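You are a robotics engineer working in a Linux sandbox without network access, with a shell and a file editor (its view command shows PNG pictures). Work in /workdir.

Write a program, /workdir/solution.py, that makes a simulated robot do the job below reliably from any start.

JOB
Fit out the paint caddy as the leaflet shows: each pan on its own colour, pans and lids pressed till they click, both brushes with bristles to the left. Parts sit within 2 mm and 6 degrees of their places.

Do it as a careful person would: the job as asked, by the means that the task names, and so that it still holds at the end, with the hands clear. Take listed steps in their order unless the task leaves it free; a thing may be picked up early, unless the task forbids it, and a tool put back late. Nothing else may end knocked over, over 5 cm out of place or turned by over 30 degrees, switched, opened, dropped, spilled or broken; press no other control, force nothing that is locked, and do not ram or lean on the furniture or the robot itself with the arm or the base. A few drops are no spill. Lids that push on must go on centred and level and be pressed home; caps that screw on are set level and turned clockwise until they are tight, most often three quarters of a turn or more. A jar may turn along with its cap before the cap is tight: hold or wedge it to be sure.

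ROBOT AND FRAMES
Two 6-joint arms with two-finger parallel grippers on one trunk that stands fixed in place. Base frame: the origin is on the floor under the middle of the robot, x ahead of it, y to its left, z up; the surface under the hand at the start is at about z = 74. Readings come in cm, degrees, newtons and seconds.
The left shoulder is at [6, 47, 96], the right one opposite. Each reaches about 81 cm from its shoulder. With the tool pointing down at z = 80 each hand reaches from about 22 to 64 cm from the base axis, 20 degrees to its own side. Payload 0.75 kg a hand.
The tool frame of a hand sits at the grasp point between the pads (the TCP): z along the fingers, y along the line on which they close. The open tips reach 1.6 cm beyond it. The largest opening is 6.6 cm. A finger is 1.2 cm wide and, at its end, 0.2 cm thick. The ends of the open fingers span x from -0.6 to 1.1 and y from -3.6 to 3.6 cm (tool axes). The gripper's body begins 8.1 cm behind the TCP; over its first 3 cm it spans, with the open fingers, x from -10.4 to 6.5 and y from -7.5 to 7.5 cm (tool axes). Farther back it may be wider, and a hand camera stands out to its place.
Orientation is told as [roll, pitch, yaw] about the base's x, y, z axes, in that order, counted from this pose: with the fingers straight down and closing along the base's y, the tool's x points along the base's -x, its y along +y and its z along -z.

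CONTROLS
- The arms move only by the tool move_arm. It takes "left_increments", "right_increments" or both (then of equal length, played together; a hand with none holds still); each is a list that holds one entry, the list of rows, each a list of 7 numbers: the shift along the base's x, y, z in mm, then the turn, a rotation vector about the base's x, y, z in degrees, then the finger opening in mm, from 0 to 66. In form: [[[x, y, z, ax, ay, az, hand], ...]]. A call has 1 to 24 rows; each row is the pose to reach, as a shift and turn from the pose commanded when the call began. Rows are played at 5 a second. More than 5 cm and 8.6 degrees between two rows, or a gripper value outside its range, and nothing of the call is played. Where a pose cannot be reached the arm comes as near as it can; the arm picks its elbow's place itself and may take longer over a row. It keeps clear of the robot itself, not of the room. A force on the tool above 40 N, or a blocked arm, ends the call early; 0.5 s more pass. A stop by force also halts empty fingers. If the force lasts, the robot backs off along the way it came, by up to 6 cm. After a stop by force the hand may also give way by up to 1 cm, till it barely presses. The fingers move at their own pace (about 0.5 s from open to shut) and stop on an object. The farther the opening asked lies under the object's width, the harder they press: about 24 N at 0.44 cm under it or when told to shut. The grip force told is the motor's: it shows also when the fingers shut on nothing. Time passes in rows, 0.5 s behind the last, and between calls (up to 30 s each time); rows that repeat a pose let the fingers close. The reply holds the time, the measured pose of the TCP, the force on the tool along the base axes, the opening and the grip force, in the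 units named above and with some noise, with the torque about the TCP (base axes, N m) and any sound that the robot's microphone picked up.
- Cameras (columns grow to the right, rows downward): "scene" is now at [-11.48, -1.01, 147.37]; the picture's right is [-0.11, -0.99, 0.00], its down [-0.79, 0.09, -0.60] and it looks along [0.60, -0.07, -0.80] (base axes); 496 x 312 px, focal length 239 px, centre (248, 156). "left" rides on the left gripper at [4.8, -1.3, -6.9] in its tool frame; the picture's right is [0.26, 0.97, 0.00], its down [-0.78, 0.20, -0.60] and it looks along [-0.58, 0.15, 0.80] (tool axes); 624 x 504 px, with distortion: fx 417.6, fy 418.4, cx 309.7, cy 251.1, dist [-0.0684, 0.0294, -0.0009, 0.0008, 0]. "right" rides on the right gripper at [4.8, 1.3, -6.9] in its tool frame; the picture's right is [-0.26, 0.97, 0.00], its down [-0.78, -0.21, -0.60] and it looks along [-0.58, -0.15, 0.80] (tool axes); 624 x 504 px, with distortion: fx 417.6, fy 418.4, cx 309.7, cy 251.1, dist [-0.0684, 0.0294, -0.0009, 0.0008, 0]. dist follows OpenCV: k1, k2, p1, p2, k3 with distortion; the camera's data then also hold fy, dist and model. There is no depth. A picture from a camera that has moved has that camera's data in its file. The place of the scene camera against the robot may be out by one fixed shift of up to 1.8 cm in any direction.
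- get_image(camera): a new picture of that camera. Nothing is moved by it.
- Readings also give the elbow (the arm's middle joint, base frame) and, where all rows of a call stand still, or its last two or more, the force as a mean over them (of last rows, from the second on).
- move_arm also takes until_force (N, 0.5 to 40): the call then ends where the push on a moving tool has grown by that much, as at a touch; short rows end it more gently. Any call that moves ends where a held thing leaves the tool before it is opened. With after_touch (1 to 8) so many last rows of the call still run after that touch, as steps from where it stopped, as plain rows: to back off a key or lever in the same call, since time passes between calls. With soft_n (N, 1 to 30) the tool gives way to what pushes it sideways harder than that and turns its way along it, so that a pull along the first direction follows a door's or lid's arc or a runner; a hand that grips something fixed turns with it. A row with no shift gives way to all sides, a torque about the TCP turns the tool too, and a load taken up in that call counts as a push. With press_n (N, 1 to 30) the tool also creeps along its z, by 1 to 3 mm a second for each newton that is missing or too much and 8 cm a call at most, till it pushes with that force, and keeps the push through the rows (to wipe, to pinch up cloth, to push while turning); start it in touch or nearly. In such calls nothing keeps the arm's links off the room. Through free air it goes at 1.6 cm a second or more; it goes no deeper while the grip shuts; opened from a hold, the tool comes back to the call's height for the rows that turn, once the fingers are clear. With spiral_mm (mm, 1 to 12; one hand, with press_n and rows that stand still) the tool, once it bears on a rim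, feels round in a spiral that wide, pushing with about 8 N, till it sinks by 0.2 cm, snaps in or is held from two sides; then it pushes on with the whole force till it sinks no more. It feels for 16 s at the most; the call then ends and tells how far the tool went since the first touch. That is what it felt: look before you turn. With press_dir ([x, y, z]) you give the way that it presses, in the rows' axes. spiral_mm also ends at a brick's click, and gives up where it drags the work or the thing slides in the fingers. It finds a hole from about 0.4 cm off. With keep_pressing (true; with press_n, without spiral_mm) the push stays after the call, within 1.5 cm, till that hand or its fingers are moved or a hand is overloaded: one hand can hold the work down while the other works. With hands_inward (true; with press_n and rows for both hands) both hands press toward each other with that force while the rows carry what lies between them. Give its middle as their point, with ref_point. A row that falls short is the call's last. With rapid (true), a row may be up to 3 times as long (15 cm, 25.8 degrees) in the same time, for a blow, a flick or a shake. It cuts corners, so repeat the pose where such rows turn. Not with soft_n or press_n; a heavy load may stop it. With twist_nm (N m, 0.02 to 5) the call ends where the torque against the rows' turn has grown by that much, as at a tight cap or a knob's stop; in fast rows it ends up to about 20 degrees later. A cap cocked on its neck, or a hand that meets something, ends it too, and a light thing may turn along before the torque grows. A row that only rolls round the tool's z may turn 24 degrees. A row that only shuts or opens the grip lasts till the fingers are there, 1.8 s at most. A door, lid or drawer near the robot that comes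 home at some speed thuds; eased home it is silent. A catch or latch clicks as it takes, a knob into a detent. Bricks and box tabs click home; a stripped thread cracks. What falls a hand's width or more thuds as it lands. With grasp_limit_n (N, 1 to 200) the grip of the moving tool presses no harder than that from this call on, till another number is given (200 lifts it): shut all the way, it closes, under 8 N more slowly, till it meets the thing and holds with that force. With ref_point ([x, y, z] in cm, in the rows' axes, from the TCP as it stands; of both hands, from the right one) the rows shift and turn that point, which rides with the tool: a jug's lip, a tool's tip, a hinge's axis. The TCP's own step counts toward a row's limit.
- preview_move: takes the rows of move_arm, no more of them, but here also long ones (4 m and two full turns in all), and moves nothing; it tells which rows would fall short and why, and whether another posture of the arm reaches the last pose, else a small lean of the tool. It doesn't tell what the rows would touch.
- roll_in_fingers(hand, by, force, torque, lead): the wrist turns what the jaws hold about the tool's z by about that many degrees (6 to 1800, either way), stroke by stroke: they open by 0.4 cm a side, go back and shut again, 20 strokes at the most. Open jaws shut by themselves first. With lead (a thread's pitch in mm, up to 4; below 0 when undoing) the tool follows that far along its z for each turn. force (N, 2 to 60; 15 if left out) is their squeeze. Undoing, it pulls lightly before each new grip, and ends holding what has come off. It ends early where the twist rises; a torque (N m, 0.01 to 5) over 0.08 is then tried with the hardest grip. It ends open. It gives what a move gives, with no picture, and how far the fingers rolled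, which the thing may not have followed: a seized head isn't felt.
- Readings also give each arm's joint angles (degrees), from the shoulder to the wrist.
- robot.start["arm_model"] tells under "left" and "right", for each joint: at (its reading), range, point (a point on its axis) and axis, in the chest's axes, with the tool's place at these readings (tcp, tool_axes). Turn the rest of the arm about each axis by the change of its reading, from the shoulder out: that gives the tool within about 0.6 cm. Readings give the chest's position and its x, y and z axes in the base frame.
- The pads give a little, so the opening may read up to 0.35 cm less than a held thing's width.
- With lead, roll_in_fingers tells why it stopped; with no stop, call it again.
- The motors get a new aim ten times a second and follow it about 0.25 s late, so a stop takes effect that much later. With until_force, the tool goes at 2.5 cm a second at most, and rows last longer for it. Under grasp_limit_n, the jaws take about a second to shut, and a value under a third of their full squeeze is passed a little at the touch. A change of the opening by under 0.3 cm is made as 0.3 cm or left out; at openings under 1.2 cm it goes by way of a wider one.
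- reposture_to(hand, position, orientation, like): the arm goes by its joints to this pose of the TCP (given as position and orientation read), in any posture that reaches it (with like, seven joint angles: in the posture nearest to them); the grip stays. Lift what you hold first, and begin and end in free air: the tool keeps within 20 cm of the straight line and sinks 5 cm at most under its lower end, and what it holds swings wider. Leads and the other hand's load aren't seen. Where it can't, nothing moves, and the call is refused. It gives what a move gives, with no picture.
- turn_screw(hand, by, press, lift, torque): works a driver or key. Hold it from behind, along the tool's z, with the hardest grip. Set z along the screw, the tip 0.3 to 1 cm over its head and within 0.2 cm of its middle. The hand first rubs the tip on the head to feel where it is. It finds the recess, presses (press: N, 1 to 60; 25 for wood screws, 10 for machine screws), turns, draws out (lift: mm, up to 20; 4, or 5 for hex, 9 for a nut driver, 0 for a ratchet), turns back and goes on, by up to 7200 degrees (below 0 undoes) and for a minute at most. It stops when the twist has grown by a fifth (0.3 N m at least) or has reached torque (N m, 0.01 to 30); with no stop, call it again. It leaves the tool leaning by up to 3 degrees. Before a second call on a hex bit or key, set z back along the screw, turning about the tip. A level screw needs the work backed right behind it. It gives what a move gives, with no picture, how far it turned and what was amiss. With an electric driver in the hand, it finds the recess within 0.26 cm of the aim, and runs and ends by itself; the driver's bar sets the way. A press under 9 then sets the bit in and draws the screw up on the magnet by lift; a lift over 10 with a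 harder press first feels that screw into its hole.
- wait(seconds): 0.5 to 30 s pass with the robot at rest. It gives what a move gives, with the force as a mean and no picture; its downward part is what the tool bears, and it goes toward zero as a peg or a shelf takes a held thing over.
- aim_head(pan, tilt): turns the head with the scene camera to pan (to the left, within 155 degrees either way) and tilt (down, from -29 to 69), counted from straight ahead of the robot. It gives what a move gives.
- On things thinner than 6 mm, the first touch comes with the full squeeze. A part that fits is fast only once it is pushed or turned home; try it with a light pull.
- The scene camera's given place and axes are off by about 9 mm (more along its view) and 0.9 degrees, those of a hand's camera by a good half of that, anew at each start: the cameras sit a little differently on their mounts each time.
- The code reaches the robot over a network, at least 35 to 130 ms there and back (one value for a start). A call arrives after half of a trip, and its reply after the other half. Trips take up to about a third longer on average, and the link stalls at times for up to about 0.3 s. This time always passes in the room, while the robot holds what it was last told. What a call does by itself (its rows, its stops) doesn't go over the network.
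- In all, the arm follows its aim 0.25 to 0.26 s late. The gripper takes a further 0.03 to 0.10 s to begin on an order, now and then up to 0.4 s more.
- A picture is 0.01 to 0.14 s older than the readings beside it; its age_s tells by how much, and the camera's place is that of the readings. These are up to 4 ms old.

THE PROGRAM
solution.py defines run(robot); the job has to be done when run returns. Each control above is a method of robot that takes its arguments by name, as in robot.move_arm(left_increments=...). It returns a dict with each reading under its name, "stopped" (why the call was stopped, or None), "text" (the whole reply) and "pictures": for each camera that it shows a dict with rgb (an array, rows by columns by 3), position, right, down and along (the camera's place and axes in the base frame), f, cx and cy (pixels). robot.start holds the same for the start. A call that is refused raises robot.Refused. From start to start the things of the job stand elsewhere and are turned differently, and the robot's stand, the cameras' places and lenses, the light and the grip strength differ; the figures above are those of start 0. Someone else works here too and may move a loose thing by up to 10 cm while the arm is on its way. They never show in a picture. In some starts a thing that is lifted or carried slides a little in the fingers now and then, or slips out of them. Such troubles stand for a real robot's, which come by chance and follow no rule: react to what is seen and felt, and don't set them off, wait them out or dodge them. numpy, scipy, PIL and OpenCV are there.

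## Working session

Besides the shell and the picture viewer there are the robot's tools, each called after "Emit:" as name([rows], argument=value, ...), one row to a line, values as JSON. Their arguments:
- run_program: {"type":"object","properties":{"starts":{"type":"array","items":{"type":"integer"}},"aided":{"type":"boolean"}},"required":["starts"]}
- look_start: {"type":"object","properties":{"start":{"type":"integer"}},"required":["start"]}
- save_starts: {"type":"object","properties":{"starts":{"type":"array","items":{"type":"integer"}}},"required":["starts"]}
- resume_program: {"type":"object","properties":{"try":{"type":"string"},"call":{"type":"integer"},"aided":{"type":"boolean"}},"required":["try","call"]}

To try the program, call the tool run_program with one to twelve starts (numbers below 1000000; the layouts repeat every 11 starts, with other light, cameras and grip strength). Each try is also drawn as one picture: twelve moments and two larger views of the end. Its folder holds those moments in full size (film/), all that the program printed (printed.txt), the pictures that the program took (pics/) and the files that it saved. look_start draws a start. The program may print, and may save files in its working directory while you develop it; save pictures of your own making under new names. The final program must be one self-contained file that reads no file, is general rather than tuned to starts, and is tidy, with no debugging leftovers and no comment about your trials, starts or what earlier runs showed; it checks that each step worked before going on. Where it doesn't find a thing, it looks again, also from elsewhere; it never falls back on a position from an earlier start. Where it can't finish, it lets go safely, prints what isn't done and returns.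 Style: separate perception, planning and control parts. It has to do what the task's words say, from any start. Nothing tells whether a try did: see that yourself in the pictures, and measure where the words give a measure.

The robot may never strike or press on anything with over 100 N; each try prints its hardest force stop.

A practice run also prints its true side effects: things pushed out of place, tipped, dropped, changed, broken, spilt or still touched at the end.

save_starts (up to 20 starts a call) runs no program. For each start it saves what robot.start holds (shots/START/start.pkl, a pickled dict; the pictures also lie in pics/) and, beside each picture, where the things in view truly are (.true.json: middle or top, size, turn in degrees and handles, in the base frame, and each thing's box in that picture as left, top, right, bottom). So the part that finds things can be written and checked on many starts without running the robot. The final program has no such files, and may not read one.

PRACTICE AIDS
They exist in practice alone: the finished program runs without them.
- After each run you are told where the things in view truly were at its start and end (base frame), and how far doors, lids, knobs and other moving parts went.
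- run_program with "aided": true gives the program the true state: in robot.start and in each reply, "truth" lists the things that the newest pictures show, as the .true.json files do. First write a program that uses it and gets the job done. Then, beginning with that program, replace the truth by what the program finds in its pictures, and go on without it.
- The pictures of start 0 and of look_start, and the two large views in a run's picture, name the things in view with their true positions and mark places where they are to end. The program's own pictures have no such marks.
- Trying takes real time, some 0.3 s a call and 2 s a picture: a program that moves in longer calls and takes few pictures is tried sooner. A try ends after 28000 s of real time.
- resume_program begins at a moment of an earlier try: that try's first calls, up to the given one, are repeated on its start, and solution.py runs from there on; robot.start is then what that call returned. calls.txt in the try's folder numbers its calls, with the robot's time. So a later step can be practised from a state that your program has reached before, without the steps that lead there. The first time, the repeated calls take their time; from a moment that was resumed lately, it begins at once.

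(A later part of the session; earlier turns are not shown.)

View /workdir/tmp/a.png

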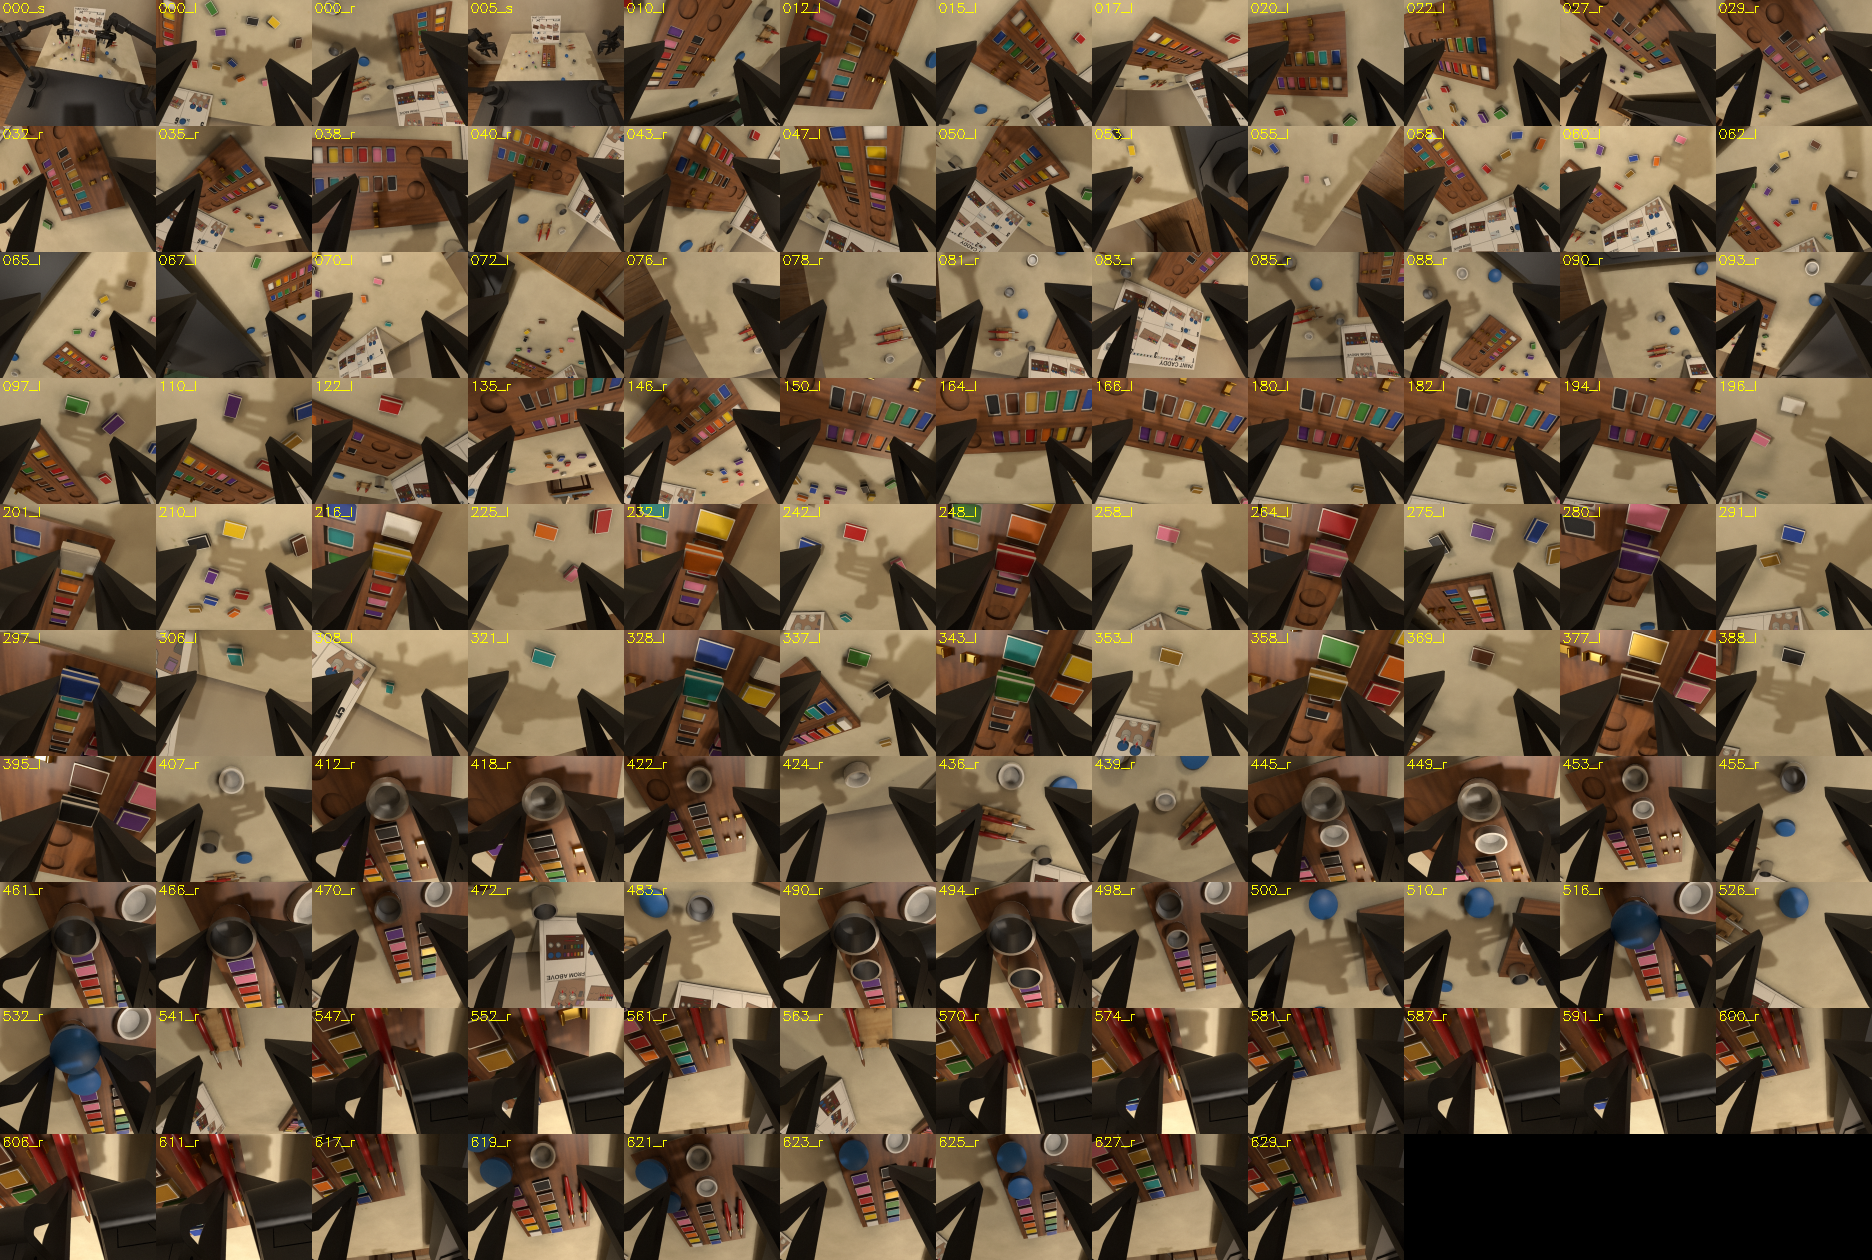

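View /workdir/tmp/b.png

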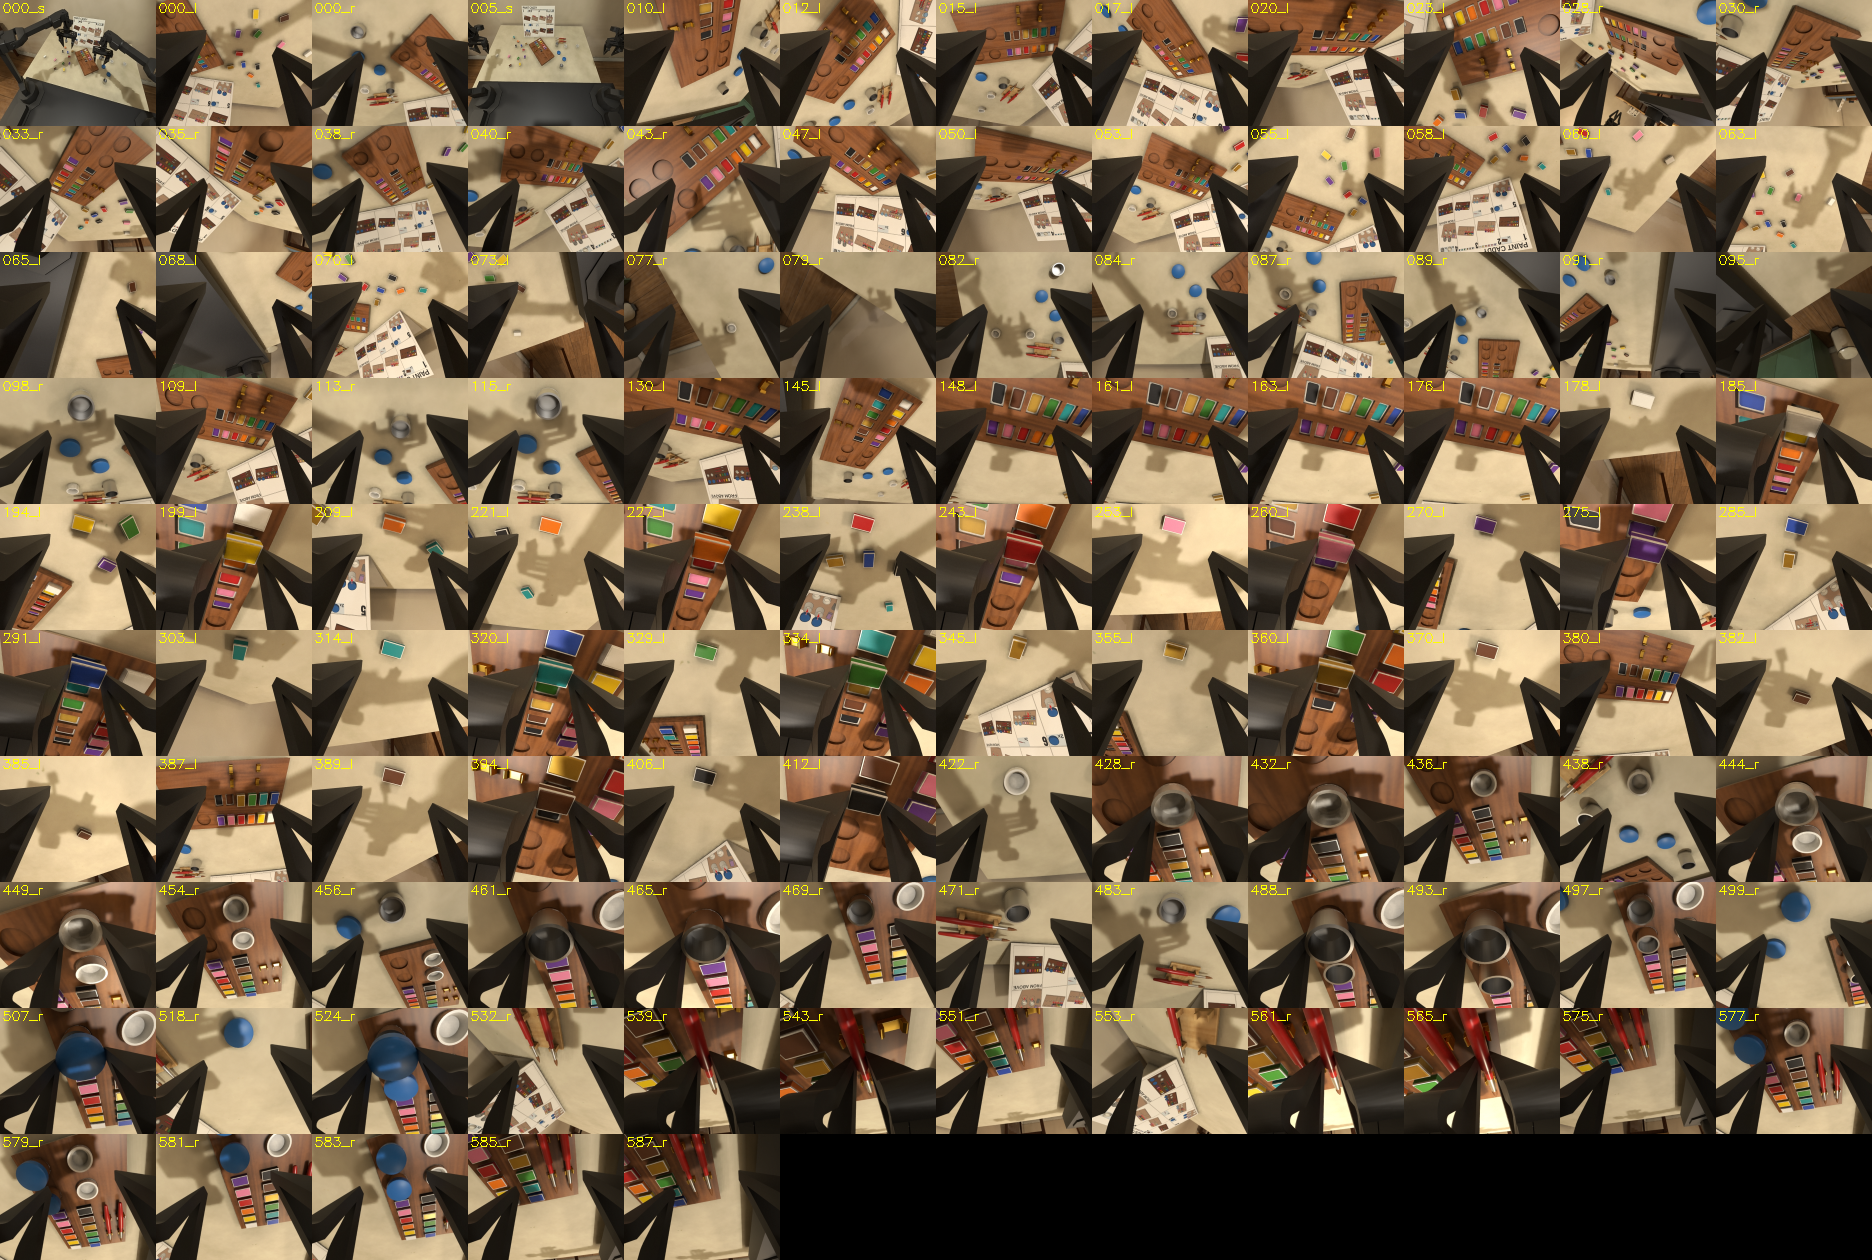

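Emit:
run_program(starts=[126,127,128,129,130,131,132,133,134,135,136,137])

```text
start 126: the program ran to its end; ended at 863 s after 500 calls; force stops 0; side effects: none; picture: runs/039_start126/film.png
truly, at the start (base frame, cm): paint caddy middle [47.8, 2.4, 75.6], turned -1.0 degrees; steel water cup middle [36.8, -34.2, 75.8], turned -126.0 degrees; china mixing dish middle [46.1, -41.6, 74.9], turned -141.0 degrees; pocket brush middle [66.4, -34.7, 76.0], turned -176.0 degrees; steel water cup middle [42.9, -12.2, 75.8], turned -103.0 degrees; china mixing dish middle [68.3, -21.6, 74.9], turned -25.0 degrees; pocket brush middle [70.7, -34.3, 76.0], turned -176.0 degrees; white paint pan middle [47.4, 31.2, 74.8], turned -138.0 degrees; orange paint pan middle [45.0, 16.8, 74.8], turned 138.0 degrees; red paint pan middle [51.1, 17.3, 74.8], turned -114.0 degrees; pink paint pan middle [62.9, 37.5, 74.8], turned -37.0 degrees; purple paint pan middle [27.7, 7.7, 74.8], turned -100.0 degrees; blue paint pan middle [49.3, 25.3, 74.8], turned -86.0 degrees; teal paint pan middle [51.3, 36.9, 74.8], turned -107.0 degrees; green paint pan middle [35.6, 22.5, 74.8], turned 70.0 degrees; gold paint pan middle [57.6, 24.6, 74.8], turned -78.0 degrees
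truly, at the end (base frame, cm): paint caddy middle [34.4, 2.2, 75.6], turned -87.0 degrees; china mixing dish middle [33.0, -4.3, 76.2], turned -56.0 degrees; pocket brush middle [29.5, 7.4, 76.9], turned -177.0 degrees; steel water cup middle [40.8, -9.7, 77.1], turned -100.0 degrees; china mixing dish middle [33.3, -10.1, 76.2], turned 59.0 degrees; pocket brush middle [26.4, 7.3, 76.9], turned -177.0 degrees; white paint pan middle [39.7, 15.8, 76.1], turned 93.0 degrees; orange paint pan middle [40.0, 10.0, 76.1], turned 93.0 degrees; red paint pan middle [40.1, 7.1, 76.1], turned -87.0 degrees; pink paint pan middle [40.3, 4.2, 76.1], turned -87.0 degrees; purple paint pan middle [40.4, 1.3, 76.1], turned 93.0 degrees; blue paint pan middle [33.7, 15.4, 76.1], turned -87.0 degrees; teal paint pan middle [33.8, 12.5, 76.1], turned -87.0 degrees; green paint pan middle [34.0, 9.7, 76.1], turned 93.0 degrees; gold paint pan middle [34.1, 6.8, 76.1], turned -87.0 degrees; brown paint pan middle [34.3, 3.9, 76.1], turned 93.0 degrees
The caddy is fitted out.

start 127: the program ran to its end; ended at 866 s after 506 calls; force stops 0; side effects: none; picture: runs/039_start127/film.png
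truly, at the start (base frame, cm): paint caddy middle [55.3, 1.0, 75.6], turned -6.0 degrees; steel water cup middle [67.1, -38.9, 75.8], turned 162.0 degrees; china mixing dish middle [66.1, -26.3, 74.9], turned 137.0 degrees; pocket brush middle [72.0, -26.4, 76.0], turned 177.0 degrees; steel water cup middle [56.1, -18.6, 75.8], turned 78.0 degrees; china mixing dish middle [64.0, -48.1, 74.9], turned -113.0 degrees; pocket brush middle [76.4, -26.5, 76.0], turned 177.0 degrees; white paint pan middle [43.5, 47.1, 74.8], turned 145.0 degrees; yellow paint pan middle [32.9, 33.0, 74.8], turned -106.0 degrees; orange paint pan middle [53.7, 30.4, 74.8], turned -123.0 degrees; red paint pan middle [59.4, 18.9, 74.8], turned 108.0 degrees; purple paint pan middle [32.1, 12.5, 74.8], turned 28.0 degrees; blue paint pan middle [53.9, 21.5, 74.8], turned 94.0 degrees; teal paint pan middle [63.9, 27.2, 74.8], turned 139.0 degrees; green paint pan middle [39.1, 24.6, 74.8], turned 71.0 degrees; gold paint pan middle [69.0, 21.3, 74.8], turned 78.0 degrees
truly, at the end (base frame, cm): paint caddy middle [33.7, 2.3, 75.6], turned -85.0 degrees; china mixing dish middle [33.0, -10.0, 76.2], turned -149.0 degrees; pocket brush middle [28.6, 7.4, 76.9], turned -176.0 degrees; china mixing dish middle [32.5, -4.2, 76.2], turned -16.0 degrees; pocket brush middle [25.6, 7.2, 76.9], turned -175.0 degrees; white paint pan middle [38.5, 16.1, 76.1], turned 95.0 degrees; yellow paint pan middle [38.7, 13.2, 76.1], turned -85.0 degrees; red paint pan middle [39.2, 7.4, 76.1], turned 95.0 degrees; pink paint pan middle [39.5, 4.5, 76.1], turned -85.0 degrees; purple paint pan middle [39.7, 1.6, 76.1], turned -85.0 degrees; blue paint pan middle [32.5, 15.6, 76.1], turned 95.0 degrees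; teal paint pan middle [32.8, 12.7, 76.1], turned 95.0 degrees; green paint pan middle [33.0, 9.8, 76.1], turned 95.0 degrees; gold paint pan middle [33.3, 6.9, 76.1], turned -85.0 degrees; brown paint pan middle [33.5, 4.0, 76.1], turned 95.0 degrees; black paint pan middle [33.7, 1.1, 76.1], turned -85.0 degrees
The caddy is fitted out.

start 128: the program ran to its end; ended at 978 s after 529 calls; force stops 0; side effects: none; picture: runs/039_start128/film.png
truly, at the start (base frame, cm): paint caddy middle [55.1, -8.7, 75.6], turned 91.0 degrees; steel water cup middle [70.2, -23.8, 75.8], turned 44.0 degrees; china mixing dish middle [34.1, -37.4, 74.9], turned 84.0 degrees; pocket brush middle [61.1, -37.0, 76.0], turned 176.0 degrees; steel water cup middle [32.9, -11.6, 75.8], turned -121.0 degrees; china mixing dish middle [72.2, -54.4, 74.9], turned -156.0 degrees; pocket brush middle [65.5, -37.2, 76.0], turned 176.0 degrees; white paint pan middle [53.3, 33.0, 74.8], turned -120.0 degrees; yellow paint pan middle [44.9, 28.5, 74.8], turned -60.0 degrees; orange paint pan middle [63.2, 25.2, 74.8], turned -9.0 degrees; red paint pan middle [51.7, 12.4, 74.8], turned -102.0 degrees; pink paint pan middle [61.4, 33.0, 74.8], turned -48.0 degrees; purple paint pan middle [41.6, 10.5, 74.8], turned 91.0 degrees; blue paint pan middle [57.7, 18.8, 74.8], turned -104.0 degrees; teal paint pan middle [72.5, 29.0, 74.8], turned 168.0 degrees; green paint pan middle [45.6, 16.3, 74.8], turned 173.0 degrees
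truly, at the end (base frame, cm): paint caddy middle [33.9, 2.4, 75.6], turned -90.0 degrees; steel water cup middle [39.7, -9.8, 77.1], turned 112.0 degrees; china mixing dish middle [32.2, -4.0, 76.2], turned 169.0 degrees; pocket brush middle [29.1, 7.9, 76.9], turned 1.0 degrees; china mixing dish middle [32.2, -9.8, 76.2], turned -46.0 degrees; pocket brush middle [26.2, 7.8, 76.9], turned -179.0 degrees; white paint pan middle [39.7, 15.7, 76.1], turned 90.0 degrees; yellow paint pan middle [39.7, 12.8, 76.1], turned -90.0 degrees; orange paint pan middle [39.8, 9.9, 76.1], turned -89.0 degrees; red paint pan middle [39.8, 7.0, 76.1], turned -90.0 degrees; pink paint pan middle [39.8, 4.1, 76.1], turned -90.0 degrees; purple paint pan middle [39.8, 1.2, 76.1], turned 90.0 degrees; blue paint pan middle [33.7, 15.7, 76.1], turned -90.0 degrees; teal paint pan middle [33.7, 12.8, 76.1], turned 91.0 degrees; green paint pan middle [33.8, 9.9, 76.1], turned 90.0 degrees; gold paint pan middle [33.8, 7.0, 76.1], turned 90.0 degrees
The caddy is fitted out.

start 129: the program ran to its end; ended at 933 s after 538 calls; force stops 0; side effects: none; picture: runs/039_start129/film.png
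truly, at the start (base frame, cm): paint caddy middle [60.4, 2.0, 75.6], turned -88.0 degrees; steel water cup middle [41.3, -19.9, 75.8], turned 157.0 degrees; china mixing dish middle [52.3, -21.0, 74.9], turned 47.0 degrees; pocket brush middle [70.1, -30.9, 76.0], turned -178.0 degrees; steel water cup middle [43.0, -8.5, 75.8], turned 121.0 degrees; china mixing dish middle [41.0, -29.6, 74.9], turned -77.0 degrees; pocket brush middle [74.5, -30.6, 76.0], turned -178.0 degrees; white paint pan middle [48.8, 42.8, 74.8], turned 46.0 degrees; yellow paint pan middle [42.1, 33.9, 74.8], turned 111.0 degrees; orange paint pan middle [59.6, 29.0, 74.8], turned 102.0 degrees; red paint pan middle [46.2, 14.4, 74.8], turned -139.0 degrees; pink paint pan middle [61.0, 44.3, 74.8], turned 155.0 degrees; purple paint pan middle [37.1, 23.0, 74.8], turned -134.0 degrees; blue paint pan middle [47.7, 23.1, 74.8], turned -171.0 degrees; teal paint pan middle [66.2, 39.7, 74.8], turned -112.0 degrees; green paint pan middle [52.6, 22.9, 74.8], turned -106.0 degrees
truly, at the end (base frame, cm): paint caddy middle [33.3, 3.2, 75.6], turned -86.0 degrees; steel water cup middle [39.9, -8.6, 77.1], turned 166.0 degrees; china mixing dish middle [32.4, -9.0, 76.2], turned 66.0 degrees; pocket brush middle [28.2, 8.4, 76.9], turned -176.0 degrees; steel water cup middle [39.5, -2.8, 77.1], turned 109.0 degrees; china mixing dish middle [32.0, -3.2, 76.2], turned 20.0 degrees; pocket brush middle [25.3, 8.2, 76.9], turned -176.0 degrees; white paint pan middle [38.3, 16.9, 76.1], turned -85.0 degrees; yellow paint pan middle [38.5, 14.0, 76.1], turned 94.0 degrees; orange paint pan middle [38.7, 11.1, 76.1], turned 94.0 degrees; red paint pan middle [38.9, 8.2, 76.1], turned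 -86.0 degrees; pink paint pan middle [39.1, 5.4, 76.1], turned 94.0 degrees; purple paint pan middle [39.3, 2.5, 76.1], turned -86.0 degrees; blue paint pan middle [32.3, 16.5, 76.1], turned 94.0 degrees; teal paint pan middle [32.5, 13.6, 76.1], turned 94.0 degrees; green paint pan middle [32.7, 10.7, 76.1], turned -86.0 degrees
Trying again: the left arm was stopped in row 16 (left hand): the held thing left the tool; the commanded pose is now the measured one
The caddy is fitted out.

start 130: the program ran to its end; ended at 894 s after 520 calls; force stops 0; side effects: none; picture: runs/039_start130/film.png
truly, at the start (base frame, cm): paint caddy middle [43.9, -6.1, 75.6], turned 5.0 degrees; steel water cup middle [41.8, -47.2, 75.8], turned -104.0 degrees; china mixing dish middle [34.3, -41.7, 74.9], turned 108.0 degrees; pocket brush middle [64.4, -33.0, 76.0], turned 156.0 degrees; steel water cup middle [51.6, -33.1, 75.8], turned -165.0 degrees; china mixing dish middle [31.5, -28.7, 74.9], turned -88.0 degrees; pocket brush middle [68.5, -34.7, 76.0], turned 156.0 degrees; white paint pan middle [45.9, 39.9, 74.8], turned 176.0 degrees; yellow paint pan middle [29.8, 27.1, 74.8], turned -109.0 degrees; orange paint pan middle [55.6, 22.0, 74.8], turned 152.0 degrees; red paint pan middle [43.7, 9.3, 74.8], turned 23.0 degrees; pink paint pan middle [52.6, 40.2, 74.8], turned -37.0 degrees; purple paint pan middle [49.2, 15.7, 74.8], turned 163.0 degrees; blue paint pan middle [40.2, 16.8, 74.8], turned 0.0 degrees; teal paint pan middle [66.6, 32.6, 74.8], turned 106.0 degrees; green paint pan middle [43.4, 27.2, 74.8], turned 5.0 degrees
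truly, at the end (base frame, cm): paint caddy middle [33.2, 2.5, 75.6], turned -87.0 degrees; china mixing dish middle [31.8, -4.0, 76.2], turned -157.0 degrees; pocket brush middle [28.2, 7.8, 76.9], turned -176.0 degrees; china mixing dish middle [32.2, -9.9, 76.2], turned -73.0 degrees; pocket brush middle [25.3, 7.6, 76.9], turned -177.0 degrees; white paint pan middle [38.4, 16.1, 76.1], turned 93.0 degrees; yellow paint pan middle [38.5, 13.2, 76.1], turned -87.0 degrees; orange paint pan middle [38.7, 10.3, 76.1], turned 93.0 degrees; red paint pan middle [38.9, 7.4, 76.1], turned 93.0 degrees; pink paint pan middle [39.0, 4.5, 76.1], turned -86.0 degrees; purple paint pan middle [39.2, 1.6, 76.1], turned 93.0 degrees; blue paint pan middle [32.4, 15.8, 76.1], turned -87.0 degrees; teal paint pan middle [32.5, 12.9, 76.1], turned -87.0 degrees; green paint pan middle [32.7, 10.0, 76.1], turned -87.0 degrees; gold paint pan middle [32.9, 7.1, 76.1], turned -87.0 degrees; brown paint pan middle [33.0, 4.2, 76.1], turned 94.0 degrees
The caddy is fitted out.

start 131: the program ran to its end; ended at 978 s after 547 calls; force stops 0; side effects: none; picture: runs/039_start131/film.png
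truly, at the start (base frame, cm): paint caddy middle [51.3, -2.5, 75.6], turned -2.0 degrees; steel water cup middle [41.4, -35.2, 75.8], turned -26.0 degrees; china mixing dish middle [28.3, -28.6, 74.9], turned 115.0 degrees; pocket brush middle [61.0, -35.0, 76.0], turned -172.0 degrees; steel water cup middle [66.7, -20.1, 75.8], turned 33.0 degrees; china mixing dish middle [75.0, -36.1, 74.9], turned -142.0 degrees; pocket brush middle [65.3, -34.3, 76.0], turned -172.0 degrees; white paint pan middle [53.2, 48.4, 74.8], turned -40.0 degrees; yellow paint pan middle [34.3, 32.1, 74.8], turned 162.0 degrees; orange paint pan middle [57.1, 30.5, 74.8], turned -132.0 degrees; red paint pan middle [55.6, 12.4, 74.8], turned -79.0 degrees; pink paint pan middle [56.2, 40.4, 74.8], turned 120.0 degrees; purple paint pan middle [41.6, 18.6, 74.8], turned 22.0 degrees; blue paint pan middle [51.0, 25.1, 74.8], turned -29.0 degrees; teal paint pan middle [74.1, 27.9, 74.8], turned -62.0 degrees; green paint pan middle [36.0, 14.8, 74.8], turned -43.0 degrees
truly, at the end (base frame, cm): paint caddy middle [33.5, 2.2, 75.6], turned -87.0 degrees; steel water cup middle [39.5, -3.9, 77.1], turned 1.0 degrees; china mixing dish middle [32.0, -4.3, 76.2], turned -161.0 degrees; pocket brush middle [28.5, 7.5, 76.9], turned -177.0 degrees; steel water cup middle [39.8, -9.7, 77.1], turned 104.0 degrees; china mixing dish middle [32.3, -10.1, 76.2], turned 3.0 degrees; pocket brush middle [25.6, 7.3, 76.9], turned -177.0 degrees; white paint pan middle [38.7, 15.8, 76.1], turned -87.0 degrees; yellow paint pan middle [38.9, 12.9, 76.1], turned 93.0 degrees; orange paint pan middle [39.0, 10.0, 76.1], turned 93.0 degrees; red paint pan middle [39.2, 7.1, 76.1], turned -87.0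 degrees; pink paint pan middle [39.3, 4.2, 76.1], turned 93.0 degrees; purple paint pan middle [39.5, 1.3, 76.1], turned 93.0 degrees; blue paint pan middle [32.7, 15.5, 76.1], turned -87.0 degrees; teal paint pan middle [32.9, 12.6, 76.1], turned 93.0 degrees; green paint pan middle [33.0, 9.7, 76.1], turned -87.0 degrees
Trying again: the right arm was stopped in row 4 (right hand): the held thing left the tool; the commanded pose is now the measured one
The caddy is fitted out.

start 132: the program ran to its end; ended at 811 s after 473 calls; force stops 0; side effects: none; picture: runs/039_start132/film.png
truly, at the start (base frame, cm): paint caddy middle [47.9, -3.4, 75.6], turned -95.0 degrees; steel water cup middle [47.0, -39.6, 75.8], turned -2.0 degrees; china mixing dish middle [48.0, -33.5, 74.9], turned 165.0 degrees; pocket brush middle [70.1, -23.8, 76.0], turned -178.0 degrees; steel water cup middle [48.1, -24.9, 75.8], turned 90.0 degrees; china mixing dish middle [53.0, -48.3, 74.9], turned 135.0 degrees; pocket brush middle [74.5, -23.5, 76.0], turned -178.0 degrees; white paint pan middle [46.8, 34.5, 74.8], turned -165.0 degrees; yellow paint pan middle [34.7, 33.8, 74.8], turned 124.0 degrees; orange paint pan middle [55.4, 21.3, 74.8], turned -80.0 degrees; red paint pan middle [47.8, 18.9, 74.8], turned 125.0 degrees; pink paint pan middle [48.4, 43.7, 74.8], turned -109.0 degrees; purple paint pan middle [37.7, 25.8, 74.8], turned 96.0 degrees; blue paint pan middle [63.0, 24.0, 74.8], turned -102.0 degrees; teal paint pan middle [54.1, 37.0, 74.8], turned 131.0 degrees; green paint pan middle [40.9, 20.0, 74.8], turned -86.0 degrees
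truly, at the end (base frame, cm): paint caddy middle [33.4, 2.6, 75.6], turned -92.0 degrees; china mixing dish middle [31.4, -3.8, 76.2], turned -157.0 degrees; pocket brush middle [28.9, 8.2, 76.9], turned 177.0 degrees; steel water cup middle [38.7, -9.9, 77.1], turned 103.0 degrees; china mixing dish middle [31.2, -9.6, 76.2], turned 180.0 degrees; pocket brush middle [25.9, 8.3, 76.9], turned 177.0 degrees; white paint pan middle [39.8, 15.7, 76.1], turned 88.0 degrees; yellow paint pan middle [39.7, 12.8, 76.1], turned 88.0 degrees; orange paint pan middle [39.6, 9.9, 76.1], turned -92.0 degrees; red paint pan middle [39.5, 7.0, 76.1], turned 88.0 degrees; pink paint pan middle [39.4, 4.1, 76.1], turned 88.0 degrees; purple paint pan middle [39.3, 1.2, 76.1], turned 88.0 degrees; blue paint pan middle [33.8, 15.9, 76.1], turned 88.0 degrees; teal paint pan middle [33.7, 13.0, 76.1], turned 88.0 degrees; green paint pan middle [33.6, 10.1, 76.1], turned -92.0 degrees; gold paint pan middle [33.5, 7.2, 76.1], turned 88.0 degrees
The caddy is fitted out.

start 133: the program ran to its end; ended at 832 s after 488 calls; force stops 0; side effects: none; picture: runs/039_start133/film.png
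truly, at the start (base frame, cm): paint caddy middle [47.5, -4.2, 75.6], turned -82.0 degrees; steel water cup middle [65.2, -5.3, 75.8], turned 20.0 degrees; china mixing dish middle [51.0, -45.1, 74.9], turned 89.0 degrees; pocket brush middle [66.8, -31.7, 76.0], turned -158.0 degrees; steel water cup middle [40.8, -45.2, 75.8], turned -96.0 degrees; china mixing dish middle [63.2, -48.4, 74.9], turned -156.0 degrees; pocket brush middle [70.9, -30.0, 76.0], turned -158.0 degrees; white paint pan middle [52.7, 41.8, 74.8], turned -75.0 degrees; yellow paint pan middle [36.9, 32.4, 74.8], turned 85.0 degrees; orange paint pan middle [59.7, 28.2, 74.8], turned -119.0 degrees; red paint pan middle [58.0, 19.5, 74.8], turned -74.0 degrees; pink paint pan middle [60.2, 34.7, 74.8], turned -60.0 degrees; purple paint pan middle [33.5, 16.8, 74.8], turned 35.0 degrees; blue paint pan middle [46.5, 28.0, 74.8], turned 141.0 degrees; teal paint pan middle [68.2, 25.9, 74.8], turned 145.0 degrees; green paint pan middle [52.4, 23.2, 74.8], turned -156.0 degrees
truly, at the end (base frame, cm): paint caddy middle [34.6, 1.9, 75.6], turned -87.0 degrees; steel water cup middle [41.0, -10.0, 77.1], turned 78.0 degrees; china mixing dish middle [33.1, -4.5, 76.2], turned 177.0 degrees; pocket brush middle [29.7, 7.2, 76.9], turned 3.0 degrees; steel water cup middle [40.7, -4.2, 77.1], turned -50.0 degrees; china mixing dish middle [33.5, -10.3, 76.2], turned -102.0 degrees; pocket brush middle [26.7, 7.0, 76.9], turned -177.0 degrees; white paint pan middle [39.8, 15.5, 76.1], turned -87.0 degrees; yellow paint pan middle [40.0, 12.6, 76.1], turned 93.0 degrees; orange paint pan middle [40.1, 9.7, 76.1], turned 93.0 degrees; red paint pan middle [40.3, 6.8, 76.1], turned 93.0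 degrees; pink paint pan middle [40.4, 3.9, 76.1], turned -87.0 degrees; purple paint pan middle [40.6, 1.0, 76.1], turned 93.0 degrees; blue paint pan middle [33.8, 15.2, 76.1], turned 93.0 degrees; teal paint pan middle [34.0, 12.3, 76.1], turned 93.0 degrees; green paint pan middle [34.1, 9.4, 76.1], turned 93.0 degrees
The caddy is fitted out.

start 134: the program ran to its end; ended at 924 s after 537 calls; force stops 0; side effects: none; picture: runs/039_start134/film.png
truly, at the start (base frame, cm): paint caddy middle [56.9, 8.0, 75.6], turned -88.0 degrees; steel water cup middle [38.5, 9.4, 75.8], turned -60.0 degrees; china mixing dish middle [37.1, -34.2, 74.9], turned 136.0 degrees; pocket brush middle [63.7, -23.0, 76.0], turned -168.0 degrees; steel water cup middle [53.5, -27.0, 75.8], turned -173.0 degrees; china mixing dish middle [39.9, -12.5, 74.9], turned -137.0 degrees; pocket brush middle [68.0, -22.0, 76.0], turned -168.0 degrees; white paint pan middle [51.0, 40.9, 74.8], turned -142.0 degrees; yellow paint pan middle [31.5, 32.2, 74.8], turned -125.0 degrees; orange paint pan middle [67.5, 32.6, 74.8], turned -11.0 degrees; red paint pan middle [55.5, 29.8, 74.8], turned 36.0 degrees; pink paint pan middle [63.9, 52.8, 74.8], turned -67.0 degrees; purple paint pan middle [39.5, 19.5, 74.8], turned -28.0 degrees; blue paint pan middle [57.8, 36.5, 74.8], turned 71.0 degrees; teal paint pan middle [69.8, 41.0, 74.8], turned 167.0 degrees; green paint pan middle [41.6, 32.6, 74.8], turned 165.0 degrees
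truly, at the end (base frame, cm): paint caddy middle [35.0, 2.6, 75.6], turned -88.0 degrees; steel water cup middle [41.0, -3.7, 77.1], turned -105.0 degrees; china mixing dish middle [33.5, -3.9, 76.2], turned -137.0 degrees; pocket brush middle [30.3, 8.0, 76.9], turned -178.0 degrees; steel water cup middle [41.2, -9.5, 77.1], turned -149.0 degrees; china mixing dish middle [33.7, -9.7, 76.2], turned -91.0 degrees; pocket brush middle [27.3, 7.8, 76.9], turned -178.0 degrees; white paint pan middle [40.5, 16.1, 76.1], turned 92.0 degrees; yellow paint pan middle [40.6, 13.2, 76.1], turned -88.0 degrees; orange paint pan middle [40.7, 10.3, 76.1], turned -88.0 degrees; red paint pan middle [40.8, 7.4, 76.1], turned -88.0 degrees; pink paint pan middle [40.9, 4.5, 76.1], turned -88.0 degrees; purple paint pan middle [41.0, 1.6, 76.1], turned -88.0 degrees; blue paint pan middle [34.5, 15.9, 76.1], turned 92.0 degrees; teal paint pan middle [34.6, 13.0, 76.1], turned 92.0 degrees; green paint pan middle [34.7, 10.1, 76.1], turned 92.0 degrees
Trying again: the fingers did not close on the blue
Trying again: a part is not where it was
The caddy is fitted out.

start 135: the program ran to its end; ended at 1056 s after 586 calls; force stops 0; side effects: none; picture: runs/039_start135/film.png
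truly, at the start (base frame, cm): paint caddy middle [45.3, 10.9, 75.6], turned 35.0 degrees; steel water cup middle [47.5, -21.4, 75.8], turned 13.0 degrees; china mixing dish middle [58.8, -32.5, 74.9], turned 148.0 degrees; pocket brush middle [67.6, -14.2, 76.0], turned 149.0 degrees; steel water cup middle [36.8, -25.4, 75.8], turned -4.0 degrees; china mixing dish middle [30.5, -25.3, 74.9], turned 157.0 degrees; pocket brush middle [71.4, -16.4, 76.0], turned 149.0 degrees; white paint pan middle [54.9, 53.5, 74.8], turned -126.0 degrees; yellow paint pan middle [37.0, 41.2, 74.8], turned -53.0 degrees; orange paint pan middle [68.4, 40.6, 74.8], turned 175.0 degrees; red paint pan middle [47.4, 34.2, 74.8], turned 3.0 degrees; pink paint pan middle [72.3, 47.4, 74.8], turned -71.0 degrees; purple paint pan middle [32.3, 30.6, 74.8], turned 5.0 degrees; blue paint pan middle [53.5, 34.9, 74.8], turned 144.0 degrees; teal paint pan middle [55.7, 41.2, 74.8], turned -141.0 degrees; green paint pan middle [40.8, 36.0, 74.8], turned 53.0 degrees
truly, at the end (base frame, cm): paint caddy middle [33.8, 2.6, 75.6], turned -87.0 degrees; steel water cup middle [40.2, -9.3, 77.1], turned 26.0 degrees; china mixing dish middle [32.7, -9.7, 76.2], turned 180.0 degrees; pocket brush middle [28.8, 7.8, 76.9], turned -176.0 degrees; steel water cup middle [39.9, -3.5, 77.1], turned 11.0 degrees; china mixing dish middle [32.4, -3.9, 76.2], turned -123.0 degrees; pocket brush middle [25.9, 7.7, 76.9], turned -177.0 degrees; white paint pan middle [39.0, 16.3, 76.1], turned 94.0 degrees; yellow paint pan middle [39.1, 13.4, 76.1], turned -87.0 degrees; orange paint pan middle [39.3, 10.5, 76.1], turned 94.0 degrees; red paint pan middle [39.5, 7.6, 76.1], turned -86.0 degrees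; pink paint pan middle [39.6, 4.7, 76.1], turned 94.0 degrees; purple paint pan middle [39.8, 1.8, 76.1], turned -87.0 degrees; blue paint pan middle [33.0, 15.9, 76.1], turned 93.0 degrees; teal paint pan middle [33.1, 13.0, 76.1], turned 94.0 degrees; green paint pan middle [33.3, 10.1, 76.1], turned -86.0 degrees
Trying again: the fingers did not close on the lid
Trying again: a part is not where it was
The caddy is fitted out.

start 136: the program ran to its end; ended at 919 s after 533 calls; force stops 0; side effects: none; picture: runs/039_start136/film.png
truly, at the start (base frame, cm): paint caddy middle [55.0, 6.6, 75.6], turned -144.0 degrees; steel water cup middle [35.9, -16.9, 75.8], turned 168.0 degrees; china mixing dish middle [61.3, -25.5, 74.9], turned 18.0 degrees; pocket brush middle [67.5, -19.3, 76.0], turned 174.0 degrees; steel water cup middle [62.2, -13.9, 75.8], turned 2.0 degrees; china mixing dish middle [61.6, -40.9, 74.9], turned 108.0 degrees; pocket brush middle [71.9, -19.6, 76.0], turned 174.0 degrees; white paint pan middle [47.9, 59.9, 74.8], turned 67.0 degrees; yellow paint pan middle [37.9, 29.9, 74.8], turned -73.0 degrees; orange paint pan middle [67.1, 38.4, 74.8], turned -25.0 degrees; red paint pan middle [55.2, 28.8, 74.8], turned 7.0 degrees; pink paint pan middle [46.9, 45.0, 74.8], turned -108.0 degrees; purple paint pan middle [46.5, 25.8, 74.8], turned 94.0 degrees; blue paint pan middle [60.9, 32.6, 74.8], turned 113.0 degrees; teal paint pan middle [73.7, 45.5, 74.8], turned -55.0 degrees; green paint pan middle [44.7, 33.4, 74.8], turned -110.0 degrees
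truly, at the end (base frame, cm): paint caddy middle [33.6, 2.4, 75.6], turned -90.0 degrees; steel water cup middle [39.4, -4.0, 77.1], turned -149.0 degrees; china mixing dish middle [31.9, -9.8, 76.2], turned 73.0 degrees; pocket brush middle [28.9, 7.9, 76.9], turned 180.0 degrees; steel water cup middle [39.4, -9.7, 77.1], turned 75.0 degrees; china mixing dish middle [31.9, -3.9, 76.2], turned -166.0 degrees; pocket brush middle [26.0, 7.8, 76.9], turned -180.0 degrees; white paint pan middle [39.5, 15.7, 76.1], turned -90.0 degrees; yellow paint pan middle [39.5, 12.8, 76.1], turned -90.0 degrees; orange paint pan middle [39.5, 9.9, 76.1], turned -90.0 degrees; red paint pan middle [39.5, 7.0, 76.1], turned -90.0 degrees; pink paint pan middle [39.5, 4.1, 76.1], turned 90.0 degrees; purple paint pan middle [39.6, 1.2, 76.1], turned 90.0 degrees; blue paint pan middle [33.5, 15.7, 76.1], turned 90.0 degrees; teal paint pan middle [33.5, 12.8, 76.1], turned 91.0 degrees; green paint pan middle [33.5, 9.9, 76.1], turned -90.0 degrees
Trying again: the fingers did not close on the red
Trying again: a part is not where it was
The caddy is fitted out.

start 137: the program ran to its end; ended at 915 s after 553 calls; force stops 0; side effects: none; picture: runs/039_start137/film.png
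truly, at the start (base frame, cm): paint caddy middle [47.8, 2.4, 75.6], turned 0.0 degrees; steel water cup middle [36.8, -34.2, 75.8], turned -126.0 degrees; china mixing dish middle [46.1, -41.6, 74.9], turned -141.0 degrees; pocket brush middle [66.4, -34.6, 76.0], turned -176.0 degrees; steel water cup middle [42.9, -12.2, 75.8], turned -103.0 degrees; china mixing dish middle [68.3, -21.6, 74.9], turned -25.0 degrees; pocket brush middle [70.8, -34.2, 76.0], turned -176.0 degrees; white paint pan middle [47.4, 31.3, 74.8], turned -138.0 degrees; orange paint pan middle [45.0, 16.8, 74.8], turned 138.0 degrees; red paint pan middle [51.1, 17.4, 74.8], turned -114.0 degrees; pink paint pan middle [62.9, 37.5, 74.8], turned -37.0 degrees; purple paint pan middle [27.7, 7.7, 74.8], turned -100.0 degrees; blue paint pan middle [49.3, 25.3, 74.8], turned -86.0 degrees; teal paint pan middle [51.3, 36.9, 74.8], turned -107.0 degrees; green paint pan middle [35.6, 22.5, 74.8], turned 70.0 degrees; gold paint pan middle [57.6, 24.6, 74.8], turned -78.0 degrees
truly, at the end (base frame, cm): paint caddy middle [34.0, 2.2, 75.6], turned -88.0 degrees; steel water cup middle [39.9, -4.1, 77.1], turned -103.0 degrees; china mixing dish middle [32.5, -4.3, 76.2], turned -44.0 degrees; pocket brush middle [29.2, 7.6, 76.9], turned 2.0 degrees; steel water cup middle [40.1, -9.9, 77.1], turned -103.0 degrees; china mixing dish middle [32.6, -10.1, 76.2], turned 44.0 degrees; pocket brush middle [26.2, 7.5, 76.9], turned -178.0 degrees; white paint pan middle [39.6, 15.7, 76.1], turned 91.0 degrees; yellow paint pan middle [39.7, 12.8, 76.1], turned -88.0 degrees; orange paint pan middle [39.8, 9.9, 76.1], turned 92.0 degrees; red paint pan middle [39.8, 7.0, 76.1], turned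 -88.0 degrees; pink paint pan middle [39.9, 4.1, 76.1], turned -88.0 degrees; purple paint pan middle [40.0, 1.2, 76.1], turned 91.0 degrees; blue paint pan middle [33.6, 15.5, 76.1], turned -88.0 degrees; teal paint pan middle [33.7, 12.6, 76.1], turned -88.0 degrees; green paint pan middle [33.8, 9.7, 76.1], turned 92.0 degrees
Trying again: the fingers did not close on the orange
Trying again: a part is not where it was
The caddy is fitted out.
```

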